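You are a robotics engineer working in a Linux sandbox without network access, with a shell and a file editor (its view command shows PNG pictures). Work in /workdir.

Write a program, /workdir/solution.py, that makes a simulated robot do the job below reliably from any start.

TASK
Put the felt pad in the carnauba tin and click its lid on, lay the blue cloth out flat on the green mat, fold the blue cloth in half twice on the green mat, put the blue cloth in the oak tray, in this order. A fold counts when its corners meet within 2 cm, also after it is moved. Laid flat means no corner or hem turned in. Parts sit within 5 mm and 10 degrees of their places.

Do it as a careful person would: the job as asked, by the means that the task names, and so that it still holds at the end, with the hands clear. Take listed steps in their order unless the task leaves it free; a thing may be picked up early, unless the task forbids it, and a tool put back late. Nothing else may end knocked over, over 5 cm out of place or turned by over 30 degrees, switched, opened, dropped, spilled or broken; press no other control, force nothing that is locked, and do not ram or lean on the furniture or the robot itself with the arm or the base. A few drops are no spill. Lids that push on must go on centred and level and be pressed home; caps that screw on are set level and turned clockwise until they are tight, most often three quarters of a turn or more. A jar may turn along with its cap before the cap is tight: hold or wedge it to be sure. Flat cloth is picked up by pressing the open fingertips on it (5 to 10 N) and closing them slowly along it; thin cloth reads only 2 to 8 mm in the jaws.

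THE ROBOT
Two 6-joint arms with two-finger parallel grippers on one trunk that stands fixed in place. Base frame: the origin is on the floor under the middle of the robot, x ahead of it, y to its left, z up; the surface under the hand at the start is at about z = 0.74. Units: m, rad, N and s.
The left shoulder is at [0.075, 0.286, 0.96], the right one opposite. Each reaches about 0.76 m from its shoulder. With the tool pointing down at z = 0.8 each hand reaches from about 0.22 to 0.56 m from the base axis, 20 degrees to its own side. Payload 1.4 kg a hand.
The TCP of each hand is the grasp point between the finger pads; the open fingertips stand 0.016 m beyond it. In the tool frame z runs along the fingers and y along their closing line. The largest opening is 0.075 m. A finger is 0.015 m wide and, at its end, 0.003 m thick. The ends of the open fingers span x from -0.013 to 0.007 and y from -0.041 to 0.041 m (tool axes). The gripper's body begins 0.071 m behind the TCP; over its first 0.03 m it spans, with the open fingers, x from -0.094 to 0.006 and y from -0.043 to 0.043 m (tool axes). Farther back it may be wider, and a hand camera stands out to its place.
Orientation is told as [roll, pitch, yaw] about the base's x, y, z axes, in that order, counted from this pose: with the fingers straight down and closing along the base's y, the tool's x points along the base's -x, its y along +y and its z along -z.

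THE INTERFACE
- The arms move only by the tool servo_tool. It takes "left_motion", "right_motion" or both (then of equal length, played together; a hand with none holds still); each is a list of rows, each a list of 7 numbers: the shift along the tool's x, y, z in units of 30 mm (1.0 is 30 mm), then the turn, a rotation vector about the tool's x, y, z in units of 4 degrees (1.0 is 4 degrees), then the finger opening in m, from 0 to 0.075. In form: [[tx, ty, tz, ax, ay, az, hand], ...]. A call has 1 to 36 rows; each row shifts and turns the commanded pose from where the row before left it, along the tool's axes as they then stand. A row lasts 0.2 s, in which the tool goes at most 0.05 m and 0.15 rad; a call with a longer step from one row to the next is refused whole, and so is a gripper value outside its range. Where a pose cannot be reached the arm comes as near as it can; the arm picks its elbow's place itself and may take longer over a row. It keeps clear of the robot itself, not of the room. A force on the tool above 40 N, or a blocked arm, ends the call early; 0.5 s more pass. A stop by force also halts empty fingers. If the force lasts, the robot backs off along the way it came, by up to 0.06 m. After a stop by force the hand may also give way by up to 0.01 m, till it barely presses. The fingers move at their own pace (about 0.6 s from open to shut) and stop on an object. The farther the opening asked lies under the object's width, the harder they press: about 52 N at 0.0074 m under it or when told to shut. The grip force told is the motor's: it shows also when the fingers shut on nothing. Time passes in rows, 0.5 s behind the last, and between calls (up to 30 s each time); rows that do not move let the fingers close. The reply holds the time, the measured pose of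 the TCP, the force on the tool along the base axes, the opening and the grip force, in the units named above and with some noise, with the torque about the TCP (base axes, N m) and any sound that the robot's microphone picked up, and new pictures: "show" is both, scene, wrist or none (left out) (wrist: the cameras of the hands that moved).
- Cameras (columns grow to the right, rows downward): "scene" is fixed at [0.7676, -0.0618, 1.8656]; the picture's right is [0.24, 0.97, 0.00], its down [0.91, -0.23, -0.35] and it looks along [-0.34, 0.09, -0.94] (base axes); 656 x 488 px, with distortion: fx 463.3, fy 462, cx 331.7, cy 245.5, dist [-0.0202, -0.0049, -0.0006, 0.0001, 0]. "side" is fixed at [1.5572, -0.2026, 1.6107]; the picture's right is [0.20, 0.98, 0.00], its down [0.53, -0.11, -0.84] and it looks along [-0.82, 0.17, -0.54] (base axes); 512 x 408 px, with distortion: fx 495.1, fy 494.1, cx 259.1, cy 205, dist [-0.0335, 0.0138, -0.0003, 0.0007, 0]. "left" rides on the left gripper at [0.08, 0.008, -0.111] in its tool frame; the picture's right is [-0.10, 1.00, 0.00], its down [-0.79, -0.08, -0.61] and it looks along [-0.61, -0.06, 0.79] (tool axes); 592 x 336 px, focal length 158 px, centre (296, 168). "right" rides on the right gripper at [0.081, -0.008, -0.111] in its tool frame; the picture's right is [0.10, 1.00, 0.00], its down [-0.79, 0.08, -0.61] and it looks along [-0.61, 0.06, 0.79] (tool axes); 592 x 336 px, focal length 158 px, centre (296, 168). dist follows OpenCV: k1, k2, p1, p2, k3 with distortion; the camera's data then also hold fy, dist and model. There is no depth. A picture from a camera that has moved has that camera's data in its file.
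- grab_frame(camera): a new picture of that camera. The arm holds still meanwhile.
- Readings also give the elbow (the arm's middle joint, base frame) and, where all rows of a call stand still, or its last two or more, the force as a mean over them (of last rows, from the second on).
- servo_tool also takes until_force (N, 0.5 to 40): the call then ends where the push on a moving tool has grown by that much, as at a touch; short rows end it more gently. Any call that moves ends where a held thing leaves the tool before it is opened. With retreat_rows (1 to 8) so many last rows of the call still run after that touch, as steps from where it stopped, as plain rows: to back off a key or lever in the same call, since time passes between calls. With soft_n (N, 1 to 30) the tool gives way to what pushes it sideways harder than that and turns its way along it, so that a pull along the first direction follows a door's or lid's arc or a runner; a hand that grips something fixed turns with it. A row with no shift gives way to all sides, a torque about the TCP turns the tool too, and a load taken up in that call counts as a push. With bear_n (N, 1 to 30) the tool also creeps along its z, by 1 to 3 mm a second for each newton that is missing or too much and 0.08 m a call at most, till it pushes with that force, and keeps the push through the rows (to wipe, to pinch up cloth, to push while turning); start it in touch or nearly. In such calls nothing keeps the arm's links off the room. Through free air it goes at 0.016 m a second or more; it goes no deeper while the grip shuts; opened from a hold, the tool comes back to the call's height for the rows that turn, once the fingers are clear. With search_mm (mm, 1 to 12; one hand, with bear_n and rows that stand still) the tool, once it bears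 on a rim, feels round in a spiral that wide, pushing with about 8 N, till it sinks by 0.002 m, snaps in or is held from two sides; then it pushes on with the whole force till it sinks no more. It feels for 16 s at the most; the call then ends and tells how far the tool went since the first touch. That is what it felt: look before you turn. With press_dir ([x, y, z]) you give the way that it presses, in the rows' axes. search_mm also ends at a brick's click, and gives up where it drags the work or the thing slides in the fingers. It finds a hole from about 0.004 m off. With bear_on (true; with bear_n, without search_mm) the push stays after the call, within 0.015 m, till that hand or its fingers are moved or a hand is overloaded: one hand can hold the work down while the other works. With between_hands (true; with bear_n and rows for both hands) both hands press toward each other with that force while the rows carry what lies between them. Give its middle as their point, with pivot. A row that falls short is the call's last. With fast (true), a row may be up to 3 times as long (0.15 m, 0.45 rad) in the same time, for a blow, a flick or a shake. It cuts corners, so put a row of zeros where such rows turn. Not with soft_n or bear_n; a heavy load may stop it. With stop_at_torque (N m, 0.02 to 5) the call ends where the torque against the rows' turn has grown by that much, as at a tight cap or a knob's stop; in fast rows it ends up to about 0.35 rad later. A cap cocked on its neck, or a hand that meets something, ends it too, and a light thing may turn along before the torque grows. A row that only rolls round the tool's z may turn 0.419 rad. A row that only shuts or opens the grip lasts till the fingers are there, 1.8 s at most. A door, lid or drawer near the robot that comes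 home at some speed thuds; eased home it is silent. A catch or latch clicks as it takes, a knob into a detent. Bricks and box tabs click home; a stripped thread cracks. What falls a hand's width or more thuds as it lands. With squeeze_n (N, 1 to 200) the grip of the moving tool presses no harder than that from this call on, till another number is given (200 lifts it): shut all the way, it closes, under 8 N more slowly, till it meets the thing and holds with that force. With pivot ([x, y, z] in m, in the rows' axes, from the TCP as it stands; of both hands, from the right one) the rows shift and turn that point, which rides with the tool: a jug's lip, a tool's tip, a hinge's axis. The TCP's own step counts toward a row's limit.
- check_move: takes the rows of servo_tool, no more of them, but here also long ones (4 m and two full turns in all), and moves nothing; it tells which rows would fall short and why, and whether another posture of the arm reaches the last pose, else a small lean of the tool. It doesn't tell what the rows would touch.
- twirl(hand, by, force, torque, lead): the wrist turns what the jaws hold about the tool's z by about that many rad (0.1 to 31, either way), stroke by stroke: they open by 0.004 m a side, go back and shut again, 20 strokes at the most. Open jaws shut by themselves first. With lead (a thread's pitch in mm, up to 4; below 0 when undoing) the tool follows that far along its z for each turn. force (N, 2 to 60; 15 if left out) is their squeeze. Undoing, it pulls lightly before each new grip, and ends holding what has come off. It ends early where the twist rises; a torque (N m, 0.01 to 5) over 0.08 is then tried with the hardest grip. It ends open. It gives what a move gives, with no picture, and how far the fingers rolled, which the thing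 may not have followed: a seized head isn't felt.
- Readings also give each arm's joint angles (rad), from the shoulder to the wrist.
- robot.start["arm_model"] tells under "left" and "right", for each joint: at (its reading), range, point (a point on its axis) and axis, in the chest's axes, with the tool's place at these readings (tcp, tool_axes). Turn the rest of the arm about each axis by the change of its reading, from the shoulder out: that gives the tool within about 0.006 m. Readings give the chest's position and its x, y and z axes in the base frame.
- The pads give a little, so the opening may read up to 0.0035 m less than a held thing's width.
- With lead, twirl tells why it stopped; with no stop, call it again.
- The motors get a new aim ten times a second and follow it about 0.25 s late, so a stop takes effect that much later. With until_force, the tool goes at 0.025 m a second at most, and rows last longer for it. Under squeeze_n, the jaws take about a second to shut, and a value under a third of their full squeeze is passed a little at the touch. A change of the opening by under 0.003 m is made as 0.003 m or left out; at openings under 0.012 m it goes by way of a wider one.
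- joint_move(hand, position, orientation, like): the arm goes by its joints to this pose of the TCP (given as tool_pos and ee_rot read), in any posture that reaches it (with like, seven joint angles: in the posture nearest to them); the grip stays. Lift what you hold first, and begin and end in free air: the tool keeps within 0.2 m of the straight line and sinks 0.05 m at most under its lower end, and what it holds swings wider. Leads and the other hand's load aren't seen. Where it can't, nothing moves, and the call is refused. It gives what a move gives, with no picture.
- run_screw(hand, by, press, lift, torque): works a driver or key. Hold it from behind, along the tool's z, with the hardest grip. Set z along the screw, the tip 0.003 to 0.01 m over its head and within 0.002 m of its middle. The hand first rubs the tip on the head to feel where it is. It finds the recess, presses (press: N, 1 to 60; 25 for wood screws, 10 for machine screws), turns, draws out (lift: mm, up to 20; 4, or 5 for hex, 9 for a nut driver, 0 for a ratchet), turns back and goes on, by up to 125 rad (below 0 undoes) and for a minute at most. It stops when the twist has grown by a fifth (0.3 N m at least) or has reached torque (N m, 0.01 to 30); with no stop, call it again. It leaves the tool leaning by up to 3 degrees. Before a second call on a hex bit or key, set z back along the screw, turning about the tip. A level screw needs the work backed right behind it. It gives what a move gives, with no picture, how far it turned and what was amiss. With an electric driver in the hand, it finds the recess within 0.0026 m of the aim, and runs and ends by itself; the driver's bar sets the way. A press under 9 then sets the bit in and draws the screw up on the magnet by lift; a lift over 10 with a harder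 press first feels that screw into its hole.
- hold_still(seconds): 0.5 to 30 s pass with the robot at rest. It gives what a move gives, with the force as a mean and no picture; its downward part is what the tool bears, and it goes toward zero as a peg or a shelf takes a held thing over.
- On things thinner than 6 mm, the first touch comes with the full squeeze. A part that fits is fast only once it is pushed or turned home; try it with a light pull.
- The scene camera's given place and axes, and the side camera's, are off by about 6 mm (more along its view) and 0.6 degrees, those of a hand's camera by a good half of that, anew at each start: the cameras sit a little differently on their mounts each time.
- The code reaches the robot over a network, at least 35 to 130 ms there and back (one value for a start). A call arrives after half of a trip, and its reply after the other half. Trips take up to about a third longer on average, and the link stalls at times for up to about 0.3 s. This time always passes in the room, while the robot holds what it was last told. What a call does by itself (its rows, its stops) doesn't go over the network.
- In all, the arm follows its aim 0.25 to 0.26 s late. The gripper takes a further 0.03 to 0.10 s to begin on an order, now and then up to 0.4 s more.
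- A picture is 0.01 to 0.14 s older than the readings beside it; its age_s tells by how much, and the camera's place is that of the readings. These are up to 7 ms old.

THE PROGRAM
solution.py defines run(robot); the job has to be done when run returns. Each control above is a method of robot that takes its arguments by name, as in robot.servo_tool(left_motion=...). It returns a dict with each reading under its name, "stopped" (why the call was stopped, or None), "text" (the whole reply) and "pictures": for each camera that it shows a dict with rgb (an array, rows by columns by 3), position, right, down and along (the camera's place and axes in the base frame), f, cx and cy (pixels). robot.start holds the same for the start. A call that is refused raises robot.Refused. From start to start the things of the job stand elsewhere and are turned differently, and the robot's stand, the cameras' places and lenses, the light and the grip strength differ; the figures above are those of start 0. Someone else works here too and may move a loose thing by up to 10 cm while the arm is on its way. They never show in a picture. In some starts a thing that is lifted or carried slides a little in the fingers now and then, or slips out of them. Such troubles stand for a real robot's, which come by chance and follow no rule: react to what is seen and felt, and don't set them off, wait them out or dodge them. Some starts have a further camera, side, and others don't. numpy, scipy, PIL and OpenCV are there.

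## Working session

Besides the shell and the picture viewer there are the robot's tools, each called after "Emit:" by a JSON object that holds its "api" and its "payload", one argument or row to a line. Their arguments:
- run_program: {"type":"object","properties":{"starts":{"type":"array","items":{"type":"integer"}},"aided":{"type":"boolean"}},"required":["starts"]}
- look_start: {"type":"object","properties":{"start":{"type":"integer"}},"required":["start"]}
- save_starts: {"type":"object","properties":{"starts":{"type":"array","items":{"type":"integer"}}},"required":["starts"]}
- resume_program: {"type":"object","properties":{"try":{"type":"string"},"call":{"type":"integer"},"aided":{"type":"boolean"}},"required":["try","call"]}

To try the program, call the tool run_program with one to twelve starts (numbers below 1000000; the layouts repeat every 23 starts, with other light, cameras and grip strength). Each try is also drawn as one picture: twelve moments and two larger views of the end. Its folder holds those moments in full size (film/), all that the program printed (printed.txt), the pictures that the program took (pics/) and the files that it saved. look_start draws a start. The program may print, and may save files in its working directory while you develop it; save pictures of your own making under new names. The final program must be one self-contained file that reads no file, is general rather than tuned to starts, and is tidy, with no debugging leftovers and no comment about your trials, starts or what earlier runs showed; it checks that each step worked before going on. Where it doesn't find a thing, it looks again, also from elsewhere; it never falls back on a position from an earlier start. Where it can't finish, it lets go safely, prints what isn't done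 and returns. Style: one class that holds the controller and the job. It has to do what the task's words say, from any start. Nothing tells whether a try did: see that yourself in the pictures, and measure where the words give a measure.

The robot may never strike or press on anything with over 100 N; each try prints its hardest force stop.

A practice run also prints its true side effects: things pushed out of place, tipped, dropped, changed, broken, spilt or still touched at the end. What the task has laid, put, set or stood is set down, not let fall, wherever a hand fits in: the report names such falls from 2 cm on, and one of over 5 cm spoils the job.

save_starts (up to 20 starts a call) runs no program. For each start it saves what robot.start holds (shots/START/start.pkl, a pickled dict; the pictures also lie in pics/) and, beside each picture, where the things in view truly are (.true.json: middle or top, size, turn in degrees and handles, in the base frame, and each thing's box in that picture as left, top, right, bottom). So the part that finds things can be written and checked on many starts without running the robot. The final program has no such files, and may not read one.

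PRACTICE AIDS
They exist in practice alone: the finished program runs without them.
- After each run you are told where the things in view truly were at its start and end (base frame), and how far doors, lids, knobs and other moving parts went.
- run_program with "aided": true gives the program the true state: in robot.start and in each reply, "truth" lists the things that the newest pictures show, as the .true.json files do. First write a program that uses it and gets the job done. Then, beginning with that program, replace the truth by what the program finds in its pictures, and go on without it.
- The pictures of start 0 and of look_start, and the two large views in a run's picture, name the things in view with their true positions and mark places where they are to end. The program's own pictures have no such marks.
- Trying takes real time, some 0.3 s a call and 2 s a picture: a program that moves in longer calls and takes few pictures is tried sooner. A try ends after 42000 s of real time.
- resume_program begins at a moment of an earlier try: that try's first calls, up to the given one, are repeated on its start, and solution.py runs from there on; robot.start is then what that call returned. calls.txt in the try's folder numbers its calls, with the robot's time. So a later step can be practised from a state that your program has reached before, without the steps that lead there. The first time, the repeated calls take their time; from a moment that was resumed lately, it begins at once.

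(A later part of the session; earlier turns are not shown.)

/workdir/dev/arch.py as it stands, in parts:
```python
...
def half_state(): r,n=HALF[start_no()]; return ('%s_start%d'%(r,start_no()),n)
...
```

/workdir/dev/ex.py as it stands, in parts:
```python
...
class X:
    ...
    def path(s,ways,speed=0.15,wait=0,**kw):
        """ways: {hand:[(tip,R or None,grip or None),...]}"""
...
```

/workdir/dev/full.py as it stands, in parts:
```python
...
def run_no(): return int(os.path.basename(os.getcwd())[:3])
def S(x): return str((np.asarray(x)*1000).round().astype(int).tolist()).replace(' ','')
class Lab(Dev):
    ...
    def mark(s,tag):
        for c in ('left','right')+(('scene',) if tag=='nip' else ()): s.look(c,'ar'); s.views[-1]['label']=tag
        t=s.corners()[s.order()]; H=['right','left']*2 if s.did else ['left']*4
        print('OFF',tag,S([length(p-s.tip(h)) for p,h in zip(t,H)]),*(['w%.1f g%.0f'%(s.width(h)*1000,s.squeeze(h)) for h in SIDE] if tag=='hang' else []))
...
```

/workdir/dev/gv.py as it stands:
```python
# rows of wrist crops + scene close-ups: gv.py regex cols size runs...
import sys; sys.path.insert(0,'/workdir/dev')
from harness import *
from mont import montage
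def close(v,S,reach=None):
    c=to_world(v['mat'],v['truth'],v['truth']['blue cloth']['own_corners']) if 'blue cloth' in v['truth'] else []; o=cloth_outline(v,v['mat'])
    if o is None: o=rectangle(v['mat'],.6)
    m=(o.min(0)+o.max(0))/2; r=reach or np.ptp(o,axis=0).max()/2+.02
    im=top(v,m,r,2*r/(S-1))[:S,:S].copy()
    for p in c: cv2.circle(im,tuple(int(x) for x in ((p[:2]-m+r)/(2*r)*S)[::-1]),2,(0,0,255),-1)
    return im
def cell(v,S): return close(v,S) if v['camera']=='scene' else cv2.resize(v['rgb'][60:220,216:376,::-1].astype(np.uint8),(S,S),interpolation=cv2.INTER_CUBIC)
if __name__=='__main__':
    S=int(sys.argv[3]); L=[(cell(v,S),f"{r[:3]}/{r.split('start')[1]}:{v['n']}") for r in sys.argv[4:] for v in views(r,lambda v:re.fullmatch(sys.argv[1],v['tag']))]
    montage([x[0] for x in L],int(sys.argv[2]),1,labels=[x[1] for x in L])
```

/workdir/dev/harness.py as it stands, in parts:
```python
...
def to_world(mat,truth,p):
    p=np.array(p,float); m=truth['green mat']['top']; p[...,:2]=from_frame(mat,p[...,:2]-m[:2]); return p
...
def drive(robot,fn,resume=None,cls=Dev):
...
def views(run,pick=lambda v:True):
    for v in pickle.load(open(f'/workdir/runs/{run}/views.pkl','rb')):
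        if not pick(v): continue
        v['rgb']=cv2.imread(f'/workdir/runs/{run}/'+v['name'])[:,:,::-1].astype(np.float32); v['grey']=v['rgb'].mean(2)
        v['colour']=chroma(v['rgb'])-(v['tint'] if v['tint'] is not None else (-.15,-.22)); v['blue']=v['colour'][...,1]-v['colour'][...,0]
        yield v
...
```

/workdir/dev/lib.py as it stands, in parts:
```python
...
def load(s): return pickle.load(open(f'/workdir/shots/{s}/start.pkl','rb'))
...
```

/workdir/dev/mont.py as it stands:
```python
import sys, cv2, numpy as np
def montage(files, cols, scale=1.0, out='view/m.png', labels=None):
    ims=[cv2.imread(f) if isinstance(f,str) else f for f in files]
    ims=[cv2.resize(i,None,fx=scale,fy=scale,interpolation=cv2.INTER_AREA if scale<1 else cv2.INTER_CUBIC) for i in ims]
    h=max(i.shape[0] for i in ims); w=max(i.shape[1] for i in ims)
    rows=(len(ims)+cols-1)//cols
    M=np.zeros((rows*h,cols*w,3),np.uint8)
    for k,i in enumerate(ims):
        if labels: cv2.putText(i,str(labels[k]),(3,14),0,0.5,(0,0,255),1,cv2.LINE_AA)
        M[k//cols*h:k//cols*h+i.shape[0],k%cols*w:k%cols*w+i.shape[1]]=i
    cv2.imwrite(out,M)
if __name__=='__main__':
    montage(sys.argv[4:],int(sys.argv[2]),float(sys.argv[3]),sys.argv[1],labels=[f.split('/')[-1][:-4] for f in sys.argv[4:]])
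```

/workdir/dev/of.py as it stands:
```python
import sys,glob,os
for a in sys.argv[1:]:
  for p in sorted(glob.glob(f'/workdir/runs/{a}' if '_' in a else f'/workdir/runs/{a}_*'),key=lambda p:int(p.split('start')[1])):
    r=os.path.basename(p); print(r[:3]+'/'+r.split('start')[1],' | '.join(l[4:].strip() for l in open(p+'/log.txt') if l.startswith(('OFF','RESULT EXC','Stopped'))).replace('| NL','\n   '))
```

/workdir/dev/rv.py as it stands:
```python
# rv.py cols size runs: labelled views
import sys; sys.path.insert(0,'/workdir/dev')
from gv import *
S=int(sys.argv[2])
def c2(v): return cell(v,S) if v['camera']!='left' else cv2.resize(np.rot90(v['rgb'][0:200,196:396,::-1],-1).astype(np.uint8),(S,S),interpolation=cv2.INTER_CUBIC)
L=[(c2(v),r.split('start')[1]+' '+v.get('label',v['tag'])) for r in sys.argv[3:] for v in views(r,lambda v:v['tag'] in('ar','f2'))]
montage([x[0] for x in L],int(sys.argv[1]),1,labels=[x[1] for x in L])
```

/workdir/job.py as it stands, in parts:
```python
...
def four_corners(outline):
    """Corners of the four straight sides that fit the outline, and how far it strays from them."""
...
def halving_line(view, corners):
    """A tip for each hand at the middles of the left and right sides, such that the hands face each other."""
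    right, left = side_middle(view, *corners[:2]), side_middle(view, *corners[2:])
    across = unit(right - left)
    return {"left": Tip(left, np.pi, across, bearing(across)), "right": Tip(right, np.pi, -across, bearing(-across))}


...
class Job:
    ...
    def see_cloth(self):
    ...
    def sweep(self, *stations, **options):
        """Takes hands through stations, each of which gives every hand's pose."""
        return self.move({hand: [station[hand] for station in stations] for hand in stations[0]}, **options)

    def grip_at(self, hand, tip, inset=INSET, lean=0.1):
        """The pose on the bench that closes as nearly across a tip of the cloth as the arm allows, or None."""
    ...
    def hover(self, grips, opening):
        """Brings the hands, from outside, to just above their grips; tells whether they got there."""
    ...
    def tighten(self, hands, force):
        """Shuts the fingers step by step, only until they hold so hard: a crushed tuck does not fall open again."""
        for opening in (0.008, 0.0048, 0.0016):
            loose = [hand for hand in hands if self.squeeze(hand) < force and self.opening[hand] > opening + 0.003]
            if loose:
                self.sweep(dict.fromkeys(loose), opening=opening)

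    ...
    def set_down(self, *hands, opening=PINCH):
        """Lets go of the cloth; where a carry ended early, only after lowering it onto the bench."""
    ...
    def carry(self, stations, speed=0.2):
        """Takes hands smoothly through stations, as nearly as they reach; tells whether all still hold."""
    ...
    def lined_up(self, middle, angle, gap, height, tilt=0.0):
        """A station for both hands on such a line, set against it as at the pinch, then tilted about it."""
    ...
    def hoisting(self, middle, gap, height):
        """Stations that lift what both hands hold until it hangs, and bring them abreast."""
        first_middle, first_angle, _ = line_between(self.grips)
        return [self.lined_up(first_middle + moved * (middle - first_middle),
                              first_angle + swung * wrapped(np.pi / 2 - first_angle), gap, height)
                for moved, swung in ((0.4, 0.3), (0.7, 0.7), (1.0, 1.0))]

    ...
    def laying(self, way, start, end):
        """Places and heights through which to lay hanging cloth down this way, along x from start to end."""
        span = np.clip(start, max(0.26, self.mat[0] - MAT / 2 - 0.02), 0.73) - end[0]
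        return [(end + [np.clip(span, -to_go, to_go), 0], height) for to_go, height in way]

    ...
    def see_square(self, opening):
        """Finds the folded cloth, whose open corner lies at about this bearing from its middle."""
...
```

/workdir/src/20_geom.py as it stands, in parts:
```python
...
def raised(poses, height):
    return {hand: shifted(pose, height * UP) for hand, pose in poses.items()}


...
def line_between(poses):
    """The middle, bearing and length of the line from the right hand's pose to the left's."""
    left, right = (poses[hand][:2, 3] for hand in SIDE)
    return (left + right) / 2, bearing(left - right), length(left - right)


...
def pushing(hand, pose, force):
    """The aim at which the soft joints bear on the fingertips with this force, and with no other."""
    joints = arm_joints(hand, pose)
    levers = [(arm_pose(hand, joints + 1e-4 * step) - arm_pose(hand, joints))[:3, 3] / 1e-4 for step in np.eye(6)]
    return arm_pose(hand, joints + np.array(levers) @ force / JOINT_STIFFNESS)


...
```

Emit:
{"api": "resume_program", "payload": {
  "try": "098_start104",
  "call": 381,
  "aided": true
}}

```text
start 104: the program ran to its end; ended at 759 s after 31 calls; force stops 0; side effects: none; picture: runs/103_start104/film.png
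truly, at the start (base frame, m): felt pad middle [0.382, -0.345, 0.757], turned 147.0 degrees; carnauba tin lid middle [0.4, -0.197, 0.765], turned 57.0 degrees; blue cloth middle [0.4, 0.231, 0.76], its own corners [[0.376, 0.287, 0.741], [0.306, 0.224, 0.741], [0.427, 0.244, 0.786], [0.46, 0.341, 0.741]], 21% lying open; green mat top [0.42, -0.08, 0.74], turned -90.0 degrees; oak tray top [0.353, -0.352, 0.748], turned 147.0 degrees; oak tray middle [0.376, -0.317, 0.756], turned 147.0 degrees; carnauba wax tin middle [0.48, -0.248, 0.769], turned 147.0 degrees
truly, at the end (base frame, m): felt pad middle [0.543, -0.369, 0.777], turned 166.0 degrees; carnauba tin lid middle [0.545, -0.368, 0.787], turned 50.0 degrees; blue cloth middle [0.434, 0.004, 0.745], its own corners [[0.53, 0.061, 0.741], [0.513, 0.073, 0.745], [0.498, 0.09, 0.753], [0.506, 0.085, 0.752]], 28% lying open; green mat top [0.42, -0.08, 0.74], turned -90.0 degrees; oak tray top [0.423, -0.478, 0.748], turned 150.0 degrees; oak tray middle [0.444, -0.442, 0.756], turned 150.0 degrees
 real 162 cpu 2
```

Emit:
{"api": "resume_program", "payload": {
  "try": "069_start11",
  "call": 194,
  "aided": true
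}}

```text
start 11: the program ran to its end; ended at 427 s after 30 calls; force stops 0; side effects: none; picture: runs/104_start11/film.png
truly, at the start (base frame, m): felt pad middle [0.442, -0.253, 0.757], turned 67.0 degrees; carnauba tin lid middle [0.59, -0.246, 0.765], turned -23.0 degrees; blue cloth middle [0.518, 0.39, 0.757], its own corners [[0.458, 0.41, 0.741], [0.441, 0.318, 0.75], [0.608, 0.396, 0.741], [0.552, 0.52, 0.745]], 24% lying open; green mat top [0.47, 0.02, 0.74], turned -90.0 degrees; oak tray top [0.429, -0.226, 0.748], turned 67.0 degrees; oak tray middle [0.468, -0.242, 0.756], turned 67.0 degrees; carnauba wax tin middle [0.553, -0.333, 0.769], turned 67.0 degrees
truly, at the end (base frame, m): felt pad middle [0.589, -0.456, 0.777], turned 63.0 degrees; carnauba tin lid middle [0.59, -0.457, 0.787], turned -32.0 degrees; blue cloth middle [0.432, 0.0, 0.744], its own corners [[0.524, 0.065, 0.744], [0.511, 0.071, 0.75], [0.504, 0.084, 0.741], [0.509, 0.075, 0.754]], 27% lying open; green mat top [0.47, 0.02, 0.74], turned -90.0 degrees; oak tray top [0.463, -0.351, 0.748], turned 68.0 degrees
 real 185 cpu 1
```

Emit:
{"api": "resume_program", "payload": {
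  "try": "069_start5",
  "call": 219,
  "aided": true
}}

```text
start 5: the program ran to its end; ended at 490 s after 31 calls; force stops 0; side effects: none; picture: runs/105_start5/film.png
truly, at the start (base frame, m): felt pad middle [0.456, -0.479, 0.757], turned -21.0 degrees; carnauba tin lid middle [0.469, -0.628, 0.765], turned -111.0 degrees; blue cloth middle [0.556, 0.204, 0.76], its own corners [[0.527, 0.264, 0.741], [0.475, 0.183, 0.753], [0.625, 0.195, 0.741], [0.6, 0.32, 0.741]], 22% lying open; green mat top [0.52, -0.13, 0.74], turned -90.0 degrees; oak tray top [0.483, -0.466, 0.748], turned -21.0 degrees; carnauba wax tin middle [0.38, -0.594, 0.769], turned -21.0 degrees; oak tray middle [0.468, -0.505, 0.756], turned -21.0 degrees
truly, at the end (base frame, m): felt pad middle [0.423, -0.595, 0.777], turned -30.0 degrees; carnauba tin lid middle [0.422, -0.594, 0.787], turned -72.0 degrees; blue cloth middle [0.44, -0.036, 0.745], its own corners [[0.52, 0.039, 0.752], [0.522, 0.04, 0.747], [0.532, 0.027, 0.745], [0.516, 0.04, 0.741]], 27% lying open; green mat top [0.52, -0.13, 0.74], turned -90.0 degrees; oak tray top [0.523, -0.465, 0.748], turned -21.0 degrees; carnauba wax tin middle [0.422, -0.594, 0.769], turned -12.0 degrees; oak tray middle [0.508, -0.505, 0.756], turned -21.0 degrees
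 real 257 cpu 2
```

```bash
cd /workdir; python3 dev/of.py 102 103 104 105; grep -h "^   corners" runs/10[2-5]_*/log.txt; python3 dev/rv.py 8 175 102_start102 103_start104 104_start11 105_start5
```

```text
102/102 ctr [-2,1] | nip [126,129,141,136] | hang [141,142,157,143] w4.2 g20 w3.7 g14 | laid [135,136,149,139] | #267 ex saw 34 =32 [5,30,12]
103/104 ctr [-3,1] | nip [136,131,127,127] | hang [157,145,132,124] w6.5 g1 w4.2 g25 | laid [158,141,133,126] | #410 ex saw 47 =45 [5,43,12]
104/11 ctr [-1,-2] | nip [132,132,147,137] | hang [142,141,151,127] w4.0 g24 w4.0 g22 | laid [138,135,152,138] | #224 ex saw 34 =28 [6,28,13]
105/5 ctr [-3,2] | nip [139,130,139,138] | hang [157,140,139,136] w3.9 g22 w4.2 g26 | laid [154,138,143,142] | #250 ex saw 25 =21 [5,20,11]
   corners [[2,10],[-2,-13],[1,17],[-2,11]] [13,12,2,1]
   corners [[2,-22],[-2,-2],[-2,21],[1,12]] [1,5,13,12]
   corners [[3,-14],[-3,-1],[1,14],[-2,4]] [4,10,1,14]
   corners [[-1,7],[2,7],[1,-10],[-3,11]] [12,7,5,1]
```

View /workdir/view/m.png

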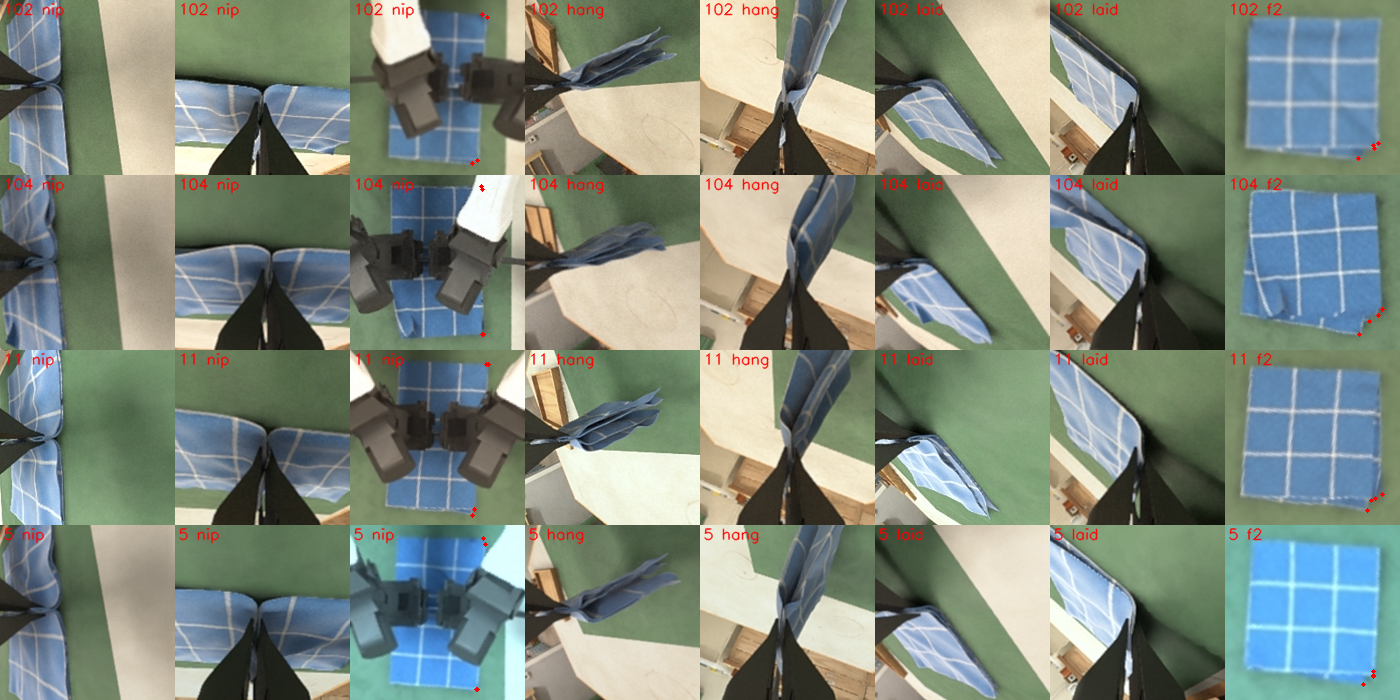

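```bash
cd /workdir; cat > dev/tk.py <<'E'
import sys; sys.path.insert(0,'/workdir/dev')
from gv import *
L=[(cv2.resize(np.clip(v['rgb'][110:215,266:326,::-1]*1.3,0,255).astype(np.uint8),None,fx=2.9,fy=2.9,interpolation=cv2.INTER_CUBIC),r[:3]+'/'+r.split('start')[1]+' '+v['label']) for r in sys.argv[1:] for v in views(r,lambda v:v['camera']=='left' and v.get('label') in('nip','hang','shut'))]
montage([x[0] for x in L],8,1,labels=[x[1] for x in L])
E
python3 dev/tk.py 102_start102 103_start104 104_start11 105_start5
```

```text
(no output)
```

View /workdir/view/m.png

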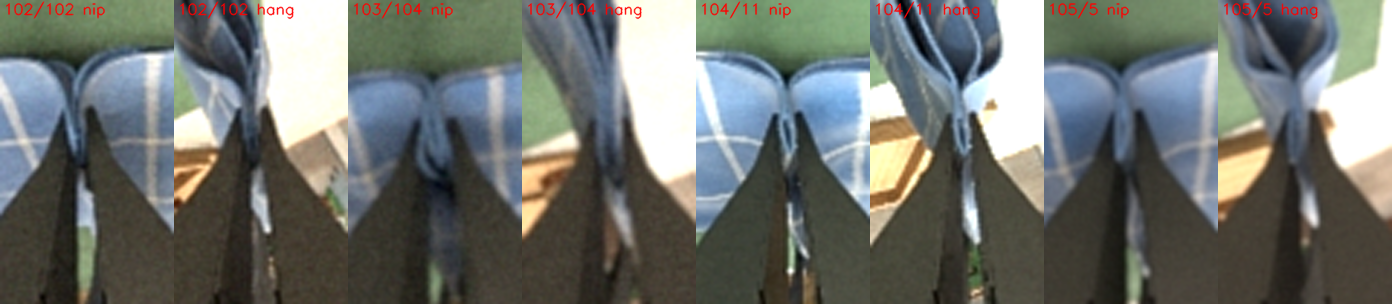

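```bash
cd /workdir; cat > dev/st.py <<'E'
import sys,glob; sys.path.insert(0,'/workdir/dev')
from full import *
for a in sys.argv[1:]:
  for p in sorted(glob.glob(f'runs/{a}_*')):
    V=pickle.load(open(p+'/views.pkl','rb')); T=lambda v: to_world(v['mat'],v['truth'],v['truth']['blue cloth']['own_corners'])
    t0=T(V[0]); tl=T([v for v in V if v.get('label')=='hang'][0]); o=np.lexsort((abs(tl[:,0]-tl[:,0].mean()),t0[:,0]>t0[:,0].mean())); o=np.lexsort((t0[:,2],t0[:,0]>t0[:,0].mean()))
    print(p[5:],'z',S(t0[o,2]-TABLE),'flat',S(t0[o][[0,2],:2]-t0[o][[1,3],:2]),end=' ')
    for v in V:
        if v['camera']=='left' and 'label' in v:
            t=T(v)[o]; print(v['label'],S(t[[0,2]]-t[[1,3]]),end=' ')
            if v['label']=='nip': print('mv',S((t-t0[o])[:,0]),end=' ')
    t=T(V[-1])[o]; print('end',S(t-t[1]))
E
python3 dev/st.py 100 101 102 103 104 105
```

```text
100_start102 z [3,15,8,9] flat [[1,7],[2,-2]] nip [[4,10,-12],[4,-6,0]] mv [32,29,-27,-29] hang [[9,7,1],[2,-22,-13]] laid [[0,5,2],[6,-18,1]] end [[0,5,1],[0,0,0],[13,-16,12],[7,0,11]]
101_start107 z [6,8,6,12] flat [[0,-1],[2,-3]] nip [[-1,-1,-2],[2,-2,-6]] mv [26,27,-28,-28] hang [[5,-2,1],[-8,-4,-11]] laid [[6,-6,-1],[4,-2,-4]] end [[7,-6,-1],[0,0,0],[8,-11,10],[4,-9,14]]
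102_start102 z [3,15,8,9] flat [[1,7],[2,-2]] nip [[5,10,-12],[6,-9,2]] mv [32,28,-30,-34] hang [[14,8,3],[1,-24,-15]] laid [[-2,6,1],[12,-21,1]] end [[-2,6,1],[0,0,0],[16,-18,11],[4,2,12]]
103_start104 z [5,6,9,12] flat [[-2,1],[0,2]] nip [[-5,-2,1],[0,2,-2]] mv [25,28,-40,-40] hang [[-1,-2,-12],[-6,-4,-10]] laid [[17,-11,-4],[8,-5,-1]] end [[17,-12,-4],[0,0,0],[-7,12,7],[-15,17,8]]
104_start11 z [1,12,1,2] flat [[0,-3],[5,-3]] nip [[0,-2,-11],[10,-5,-2]] mv [26,26,-25,-30] hang [[16,-2,-3],[2,-12,-25]] laid [[5,-9,13],[14,-6,-6]] end [[5,-9,13],[0,0,0],[20,-19,3],[7,-13,9]]
105_start5 z [4,7,4,9] flat [[-3,-3],[-3,5]] nip [[-10,-5,-2],[1,3,-4]] mv [22,29,-28,-32] hang [[11,-17,-19],[-5,-2,-3]] laid [[16,-13,4],[1,2,-5]] end [[16,-13,4],[0,0,0],[6,0,6],[4,-1,11]]
```

```bash
cd /workdir; cat >> dev/arch.py <<'E'
def var(j,inset=.018,op=WIDE_PINCH,lean=.45,more=.004,tilt=.7,force=6.5,hard=False,step=.0059):
    c=four_corners(j.see_cloth())[0]; tips=halving_line(j.scene,c); j.did=None
    g={h:j.grip_at(h,t,inset,lean) for h,t in tips.items()}; j.hover(g,op)
    j.sweep(g,{h:pushing(h,p,-force*UP) for h,p in g.items()},rows=2); a={h:j.tip(h) for h in SIDE}
    j.sweep(dict.fromkeys(SIDE),opening=.008,rows=int((op-.008)/step),squeeze_n=200)
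    if hard: j.sweep(dict.fromkeys(SIDE),opening=0.)
    else: j.tighten(g,7)
    print('OFF press',S([a[h][0]-g[h][0,3] for h in SIDE]),'drift',S([j.tip(h)[0]-a[h][0] for h in SIDE]))
    j.sweep(raised(g,.002)); j.tighten(g,3); j.sweep(raised(g,.02),rows=2); j.mark('nip')
    end=max(.37,j.mat[0]-.17); way=j.laying(HALVING,end+.23,np.array([end,c[:,1].mean()])); gap=line_between(j.grips)[2]+more
    j.carry(j.hoisting(way[0][0],gap,way[0][1]+.025)); j.mark('hang')
    j.carry([j.lined_up(p,np.pi/2,gap,h,tilt) for p,h in way],.12); j.mark('laid')
    j.set_down(*SIDE,opening=.024); j.see_square(np.pi/4)
E
cat > solution.py <<'E'
import sys; sys.path.insert(0,'/workdir/dev')
from arch import *
V=[dict(more=-.008),dict(op=.048),dict(inset=.008),dict(force=3),dict(op=.036,hard=True)]
def run(robot): drive(robot,lambda j:var(j,**V[(run_no()-106)%5]),resume=half_state(),cls=Lab)
E
python3 -c "import solution"
```

```text
(no output)
```

Emit:
{"api": "resume_program", "payload": {
  "try": "098_start102",
  "call": 236,
  "aided": true
}}

```text
start 102: the program ran to its end; ended at 439 s after 26 calls; force stops 0; side effects: none; picture: runs/106_start102/film.png
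truly, at the start (base frame, m): felt pad middle [0.414, -0.396, 0.757], turned 37.0 degrees; carnauba tin lid middle [0.546, -0.465, 0.765], turned -53.0 degrees; blue cloth middle [0.516, 0.183, 0.759], its own corners [[0.48, 0.238, 0.741], [0.416, 0.174, 0.743], [0.593, 0.181, 0.741], [0.618, 0.275, 0.741]], 23% lying open; green mat top [0.47, -0.13, 0.74], turned -90.0 degrees; oak tray top [0.417, -0.366, 0.748], turned 37.0 degrees; carnauba wax tin middle [0.47, -0.522, 0.769], turned 37.0 degrees; oak tray middle [0.442, -0.4, 0.756], turned 37.0 degrees
truly, at the end (base frame, m): carnauba tin lid middle [0.473, -0.614, 0.787], turned -63.0 degrees; blue cloth middle [0.44, -0.03, 0.745], its own corners [[0.518, 0.05, 0.752], [0.527, 0.033, 0.752], [0.513, 0.049, 0.741], [0.51, 0.04, 0.741]], 26% lying open; green mat top [0.47, -0.13, 0.74], turned -90.0 degrees; oak tray top [0.418, -0.459, 0.748], turned 37.0 degrees; oak tray middle [0.444, -0.492, 0.756], turned 37.0 degrees; carnauba wax tin middle [0.473, -0.614, 0.769], turned 44.0 degrees
 real 136 cpu 1
```

Emit:
{"api": "resume_program", "payload": {
  "try": "098_start102",
  "call": 236,
  "aided": true
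}}

```text
start 102: the program ran to its end; ended at 448 s after 29 calls; force stops 0; side effects: none; picture: runs/107_start102/film.png
truly, at the start (base frame, m): felt pad middle [0.414, -0.396, 0.757], turned 37.0 degrees; carnauba tin lid middle [0.546, -0.465, 0.765], turned -53.0 degrees; blue cloth middle [0.516, 0.183, 0.759], its own corners [[0.48, 0.238, 0.741], [0.416, 0.174, 0.743], [0.593, 0.181, 0.741], [0.618, 0.275, 0.741]], 23% lying open; green mat top [0.47, -0.13, 0.74], turned -90.0 degrees; oak tray top [0.417, -0.366, 0.748], turned 37.0 degrees; carnauba wax tin middle [0.47, -0.522, 0.769], turned 37.0 degrees; oak tray middle [0.442, -0.4, 0.756], turned 37.0 degrees
truly, at the end (base frame, m): carnauba tin lid middle [0.473, -0.614, 0.787], turned -63.0 degrees; blue cloth middle [0.45, -0.034, 0.744], its own corners [[0.531, 0.041, 0.755], [0.532, 0.039, 0.753], [0.531, 0.042, 0.742], [0.524, 0.043, 0.741]], 25% lying open; green mat top [0.47, -0.13, 0.74], turned -90.0 degrees; oak tray top [0.418, -0.459, 0.748], turned 37.0 degrees; oak tray middle [0.444, -0.492, 0.756], turned 37.0 degrees; carnauba wax tin middle [0.473, -0.614, 0.769], turned 44.0 degrees
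 real 154 cpu 1
```

Emit:
{"api": "resume_program", "payload": {
  "try": "098_start102",
  "call": 236,
  "aided": true
}}

```text
start 102: the program ran to its end; ended at 441 s after 26 calls; force stops 0; side effects: none; picture: runs/108_start102/film.png
truly, at the start (base frame, m): felt pad middle [0.414, -0.396, 0.757], turned 37.0 degrees; carnauba tin lid middle [0.546, -0.465, 0.765], turned -53.0 degrees; blue cloth middle [0.516, 0.183, 0.759], its own corners [[0.48, 0.238, 0.741], [0.416, 0.174, 0.743], [0.593, 0.181, 0.741], [0.618, 0.275, 0.741]], 23% lying open; green mat top [0.47, -0.13, 0.74], turned -90.0 degrees; oak tray top [0.417, -0.366, 0.748], turned 37.0 degrees; carnauba wax tin middle [0.47, -0.522, 0.769], turned 37.0 degrees; oak tray middle [0.442, -0.4, 0.756], turned 37.0 degrees
truly, at the end (base frame, m): carnauba tin lid middle [0.473, -0.614, 0.787], turned -63.0 degrees; blue cloth middle [0.438, -0.036, 0.744], its own corners [[0.517, 0.042, 0.751], [0.528, 0.023, 0.754], [0.514, 0.045, 0.742], [0.509, 0.043, 0.741]], 27% lying open; green mat top [0.47, -0.13, 0.74], turned -90.0 degrees; oak tray top [0.418, -0.459, 0.748], turned 37.0 degrees; oak tray middle [0.444, -0.492, 0.756], turned 37.0 degrees; carnauba wax tin middle [0.473, -0.614, 0.769], turned 44.0 degrees
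 real 117 cpu 1
```

Emit:
{"api": "resume_program", "payload": {
  "try": "098_start102",
  "call": 236,
  "aided": true
}}

```text
start 102: the program ran to its end; ended at 441 s after 26 calls; force stops 0; side effects: none; picture: runs/109_start102/film.png
truly, at the start (base frame, m): felt pad middle [0.414, -0.396, 0.757], turned 37.0 degrees; carnauba tin lid middle [0.546, -0.465, 0.765], turned -53.0 degrees; blue cloth middle [0.516, 0.183, 0.759], its own corners [[0.48, 0.238, 0.741], [0.416, 0.174, 0.743], [0.593, 0.181, 0.741], [0.618, 0.275, 0.741]], 23% lying open; green mat top [0.47, -0.13, 0.74], turned -90.0 degrees; oak tray top [0.417, -0.366, 0.748], turned 37.0 degrees; carnauba wax tin middle [0.47, -0.522, 0.769], turned 37.0 degrees; oak tray middle [0.442, -0.4, 0.756], turned 37.0 degrees
truly, at the end (base frame, m): carnauba tin lid middle [0.473, -0.614, 0.787], turned -63.0 degrees; blue cloth middle [0.439, -0.036, 0.744], its own corners [[0.518, 0.041, 0.752], [0.531, 0.02, 0.754], [0.515, 0.045, 0.744], [0.498, 0.032, 0.741]], 27% lying open; green mat top [0.47, -0.13, 0.74], turned -90.0 degrees; oak tray top [0.418, -0.459, 0.748], turned 37.0 degrees; oak tray middle [0.444, -0.492, 0.756], turned 37.0 degrees; carnauba wax tin middle [0.473, -0.614, 0.769], turned 44.0 degrees
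 real 128 cpu 1
```

```bash
cd /workdir; python3 dev/of.py 106 107 108 109; python3 dev/st.py 106 107 108 109 | sed 's/z \[.*mv/mv/'
```

```text
106/102 press [1,0] drift [0,2] | nip [126,129,144,138] | hang [141,141,154,141] w4.1 g20 w5.2 g3 | laid [137,134,149,141] | #262 va saw 28 =24 [13,21,11]
107/102 press [1,1] drift [1,1] | nip [147,146,152,149] | hang [160,154,155,155] w4.5 g23 w3.9 g17 | laid [154,147,153,153] | #265 va saw 12 =16 [4,8,14]
108/102 press [0,0] drift [-1,1] | nip [132,131,139,135] | hang [137,138,152,138] w3.8 g20 w4.1 g17 | laid [136,132,149,139] | #262 va saw 33 =30 [5,28,13]
109/102 press [1,1] drift [-1,1] | nip [134,133,143,138] | hang [142,139,157,141] w4.0 g20 w4.0 g20 | laid [138,121,152,140] | #262 va saw 36 =37 [21,31,13]
106_start102 mv [38,32,-24,-29] hang [[13,14,2],[-2,-21,-15]] laid [[1,10,0],[10,-17,0]] end [[3,9,0],[0,0,0],[17,-7,11],[8,10,11]]
107_start102 mv [14,14,-16,-17] hang [[11,4,-6],[-6,-7,-1]] laid [[7,-1,1],[1,-3,-2]] end [[7,-1,1],[0,0,0],[8,-4,12],[7,-2,14]]
108_start102 mv [27,28,-29,-31] hang [[17,7,0],[-3,-24,-14]] laid [[5,1,1],[10,-19,3]] end [[5,2,1],[0,0,0],[19,-20,13],[8,-1,10]]
109_start102 mv [26,26,-26,-29] hang [[9,6,-1],[-1,-24,-17]] laid [[16,13,4],[13,-21,2]] end [[17,13,3],[0,0,0],[33,-12,13],[20,9,11]]
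```

```bash
cd /workdir; cat > solution.py <<'E'
import sys; sys.path.insert(0,'/workdir/dev')
from arch import *
V=[dict(op=.048),dict(op=.036)]
def run(robot): drive(robot,lambda j:var(j,**V[run_no()%2]),resume=half_state(),cls=Lab)
E
python3 -c "import solution"
```

```text
(no output)
```

Emit:
{"api": "resume_program", "payload": {
  "try": "069_start11",
  "call": 194,
  "aided": true
}}

```text
start 11: the program ran to its end; ended at 420 s after 26 calls; force stops 0; side effects: none; picture: runs/110_start11/film.png
truly, at the start (base frame, m): felt pad middle [0.442, -0.253, 0.757], turned 67.0 degrees; carnauba tin lid middle [0.59, -0.246, 0.765], turned -23.0 degrees; blue cloth middle [0.518, 0.39, 0.757], its own corners [[0.458, 0.41, 0.741], [0.441, 0.318, 0.75], [0.608, 0.396, 0.741], [0.552, 0.52, 0.745]], 24% lying open; green mat top [0.47, 0.02, 0.74], turned -90.0 degrees; oak tray top [0.429, -0.226, 0.748], turned 67.0 degrees; oak tray middle [0.468, -0.242, 0.756], turned 67.0 degrees; carnauba wax tin middle [0.553, -0.333, 0.769], turned 67.0 degrees
truly, at the end (base frame, m): carnauba tin lid middle [0.59, -0.457, 0.787], turned -32.0 degrees; blue cloth middle [0.442, 0.003, 0.744], its own corners [[0.525, 0.076, 0.745], [0.506, 0.088, 0.747], [0.515, 0.082, 0.741], [0.522, 0.079, 0.747]], 26% lying open; green mat top [0.47, 0.02, 0.74], turned -90.0 degrees; oak tray top [0.463, -0.351, 0.748], turned 68.0 degrees
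 real 135 cpu 1
```

Emit:
{"api": "resume_program", "payload": {
  "try": "069_start11",
  "call": 194,
  "aided": true
}}

```text
start 11: the program ran to its end; ended at 417 s after 23 calls; force stops 0; side effects: none; picture: runs/111_start11/film.png
truly, at the start (base frame, m): felt pad middle [0.442, -0.253, 0.757], turned 67.0 degrees; carnauba tin lid middle [0.59, -0.246, 0.765], turned -23.0 degrees; blue cloth middle [0.518, 0.39, 0.757], its own corners [[0.458, 0.41, 0.741], [0.441, 0.318, 0.75], [0.608, 0.396, 0.741], [0.552, 0.52, 0.745]], 24% lying open; green mat top [0.47, 0.02, 0.74], turned -90.0 degrees; oak tray top [0.429, -0.226, 0.748], turned 67.0 degrees; oak tray middle [0.468, -0.242, 0.756], turned 67.0 degrees; carnauba wax tin middle [0.553, -0.333, 0.769], turned 67.0 degrees
truly, at the end (base frame, m): carnauba tin lid middle [0.59, -0.457, 0.787], turned -32.0 degrees; blue cloth middle [0.457, -0.021, 0.747], its own corners [[0.56, 0.03, 0.741], [0.522, 0.07, 0.742], [0.521, 0.076, 0.741], [0.479, -0.048, 0.741]], 30% lying open; green mat top [0.47, 0.02, 0.74], turned -90.0 degrees; oak tray top [0.463, -0.351, 0.748], turned 68.0 degrees
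 real 111 cpu 1
```

Emit:
{"api": "resume_program", "payload": {
  "try": "069_start5",
  "call": 219,
  "aided": true
}}

```text
start 5: the program ran to its end; ended at 476 s after 23 calls; force stops 0; side effects: none; picture: runs/112_start5/film.png
truly, at the start (base frame, m): felt pad middle [0.456, -0.479, 0.757], turned -21.0 degrees; carnauba tin lid middle [0.469, -0.628, 0.765], turned -111.0 degrees; blue cloth middle [0.556, 0.204, 0.76], its own corners [[0.527, 0.264, 0.741], [0.475, 0.183, 0.753], [0.625, 0.195, 0.741], [0.6, 0.32, 0.741]], 22% lying open; green mat top [0.52, -0.13, 0.74], turned -90.0 degrees; oak tray top [0.483, -0.466, 0.748], turned -21.0 degrees; carnauba wax tin middle [0.38, -0.594, 0.769], turned -21.0 degrees; oak tray middle [0.468, -0.505, 0.756], turned -21.0 degrees
truly, at the end (base frame, m): carnauba tin lid middle [0.422, -0.594, 0.787], turned -72.0 degrees; blue cloth middle [0.47, -0.064, 0.748], its own corners [[0.528, 0.049, 0.745], [0.594, -0.08, 0.743], [0.493, -0.104, 0.741], [0.53, 0.042, 0.741]], 34% lying open; green mat top [0.52, -0.13, 0.74], turned -90.0 degrees; oak tray top [0.523, -0.465, 0.748], turned -21.0 degrees; carnauba wax tin middle [0.422, -0.594, 0.769], turned -12.0 degrees; oak tray middle [0.508, -0.505, 0.756], turned -21.0 degrees
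EXC RuntimeError('the cloth is not folded square') real 109 cpu 1
```

Emit:
{"api": "resume_program", "payload": {
  "try": "069_start5",
  "call": 219,
  "aided": true
}}

```text
start 5: the program ran to its end; ended at 476 s after 24 calls; force stops 0; side effects: none; picture: runs/113_start5/film.png
truly, at the start (base frame, m): felt pad middle [0.456, -0.479, 0.757], turned -21.0 degrees; carnauba tin lid middle [0.469, -0.628, 0.765], turned -111.0 degrees; blue cloth middle [0.556, 0.204, 0.76], its own corners [[0.527, 0.264, 0.741], [0.475, 0.183, 0.753], [0.625, 0.195, 0.741], [0.6, 0.32, 0.741]], 22% lying open; green mat top [0.52, -0.13, 0.74], turned -90.0 degrees; oak tray top [0.483, -0.466, 0.748], turned -21.0 degrees; carnauba wax tin middle [0.38, -0.594, 0.769], turned -21.0 degrees; oak tray middle [0.468, -0.505, 0.756], turned -21.0 degrees
truly, at the end (base frame, m): carnauba tin lid middle [0.422, -0.594, 0.787], turned -72.0 degrees; blue cloth middle [0.466, -0.064, 0.751], its own corners [[0.531, 0.043, 0.744], [0.582, -0.098, 0.748], [0.442, -0.101, 0.741], [0.504, 0.041, 0.741]], 31% lying open; green mat top [0.52, -0.13, 0.74], turned -90.0 degrees; oak tray top [0.523, -0.465, 0.748], turned -21.0 degrees; carnauba wax tin middle [0.422, -0.594, 0.769], turned -12.0 degrees; oak tray middle [0.508, -0.505, 0.756], turned -21.0 degrees
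EXC RuntimeError('the cloth is not folded square') real 98 cpu 1
```

Emit:
{"api": "resume_program", "payload": {
  "try": "098_start104",
  "call": 381,
  "aided": true
}}

```text
start 104: the program ran to its end; ended at 747 s after 26 calls; force stops 0; side effects: none; picture: runs/114_start104/film.png
truly, at the start (base frame, m): felt pad middle [0.382, -0.345, 0.757], turned 147.0 degrees; carnauba tin lid middle [0.4, -0.197, 0.765], turned 57.0 degrees; blue cloth middle [0.4, 0.231, 0.76], its own corners [[0.376, 0.287, 0.741], [0.306, 0.224, 0.741], [0.427, 0.244, 0.786], [0.46, 0.341, 0.741]], 21% lying open; green mat top [0.42, -0.08, 0.74], turned -90.0 degrees; oak tray top [0.353, -0.352, 0.748], turned 147.0 degrees; oak tray middle [0.376, -0.317, 0.756], turned 147.0 degrees; carnauba wax tin middle [0.48, -0.248, 0.769], turned 147.0 degrees
truly, at the end (base frame, m): carnauba tin lid middle [0.545, -0.368, 0.787], turned 50.0 degrees; blue cloth middle [0.471, -0.032, 0.753], its own corners [[0.536, 0.038, 0.743], [0.525, 0.06, 0.748], [0.524, 0.072, 0.756], [0.582, -0.053, 0.75]], 24% lying open; green mat top [0.42, -0.08, 0.74], turned -90.0 degrees; oak tray top [0.423, -0.478, 0.748], turned 150.0 degrees; oak tray middle [0.444, -0.442, 0.756], turned 150.0 degrees
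EXC RuntimeError('the cloth is not folded square') real 109 cpu 1
```

Emit:
{"api": "resume_program", "payload": {
  "try": "098_start104",
  "call": 381,
  "aided": true
}}

```text
start 104: the program ran to its end; ended at 744 s after 23 calls; force stops 0; side effects: none; picture: runs/115_start104/film.png
truly, at the start (base frame, m): felt pad middle [0.382, -0.345, 0.757], turned 147.0 degrees; carnauba tin lid middle [0.4, -0.197, 0.765], turned 57.0 degrees; blue cloth middle [0.4, 0.231, 0.76], its own corners [[0.376, 0.287, 0.741], [0.306, 0.224, 0.741], [0.427, 0.244, 0.786], [0.46, 0.341, 0.741]], 21% lying open; green mat top [0.42, -0.08, 0.74], turned -90.0 degrees; oak tray top [0.353, -0.352, 0.748], turned 147.0 degrees; oak tray middle [0.376, -0.317, 0.756], turned 147.0 degrees; carnauba wax tin middle [0.48, -0.248, 0.769], turned 147.0 degrees
truly, at the end (base frame, m): carnauba tin lid middle [0.545, -0.368, 0.787], turned 50.0 degrees; blue cloth middle [0.458, -0.02, 0.75], its own corners [[0.483, -0.029, 0.741], [0.521, 0.07, 0.745], [0.51, 0.099, 0.746], [0.578, -0.044, 0.744]], 32% lying open; green mat top [0.42, -0.08, 0.74], turned -90.0 degrees; oak tray top [0.423, -0.478, 0.748], turned 150.0 degrees; oak tray middle [0.444, -0.442, 0.756], turned 150.0 degrees
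EXC RuntimeError('the cloth is not folded square') real 101 cpu 1
```

```bash
cd /workdir; python3 dev/of.py 110 111 112 113 114 115; python3 dev/st.py 110 111 112 113 114 115 | sed 's/z \[.*mv/mv/; s/hang.*end/end/'
```

```text
110/11 press [1,0] drift [1,2] | nip [144,144,151,135] | hang [155,152,156,133] w4.2 g24 w3.0 g14 | laid [152,147,156,138] | #219 va saw 32 =23 [5,22,6]
111/11 press [1,0] drift [1,1] | nip [151,146,164,149] | hang [215,154,179,146] w2.7 g8 w3.4 g20 | laid [155,154,194,154] | #217 va saw 62 =131 [111,78,1]
112/5 press [0,2] drift [1,1] | nip [160,143,164,153] | hang [228,155,182,152] w2.0 g48 w2.2 g5 | laid [177,155,244,153] | LT EXC RuntimeError('the cloth is not folded square')
113/5 press [1,1] drift [0,0] | nip [158,145,162,152] | hang [221,156,191,155] w2.5 g6 w1.7 g51 | laid [146,128,241,155] | LT EXC RuntimeError('the cloth is not folded square')
114/104 press [1,0] drift [2,-1] | nip [150,148,142,141] | hang [188,153,189,138] w10.3 g21 w1.9 g54 | laid [165,151,241,149] | LT EXC RuntimeError('the cloth is not folded square')
115/104 press [1,-1] drift [2,0] | nip [153,137,154,138] | hang [213,150,185,142] w1.9 g54 w1.9 g53 | laid [148,152,235,143] | LT EXC RuntimeError('the cloth is not folded square')
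110_start11 mv [13,12,-21,-34] end [[7,-3,6],[0,0,0],[10,-6,4],[-9,6,6]]
111_start11 mv [6,12,-6,-16] end [[-42,-124,0],[0,0,0],[39,-46,0],[1,-6,1]]
112_start5 mv [4,19,-1,-15] end [[-37,-146,0],[0,0,0],[64,-122,2],[-2,7,4]]
113_start5 mv [5,17,-3,-16] end [[-62,-142,0],[0,0,0],[78,-139,7],[27,2,3]]
114_start104 mv [15,15,-21,-21] end [[11,-22,-5],[0,0,0],[57,-113,2],[-1,12,8]]
115_start104 mv [13,28,-8,-26] end [[-38,-99,-4],[0,0,0],[57,-114,-1],[-11,29,1]]
```

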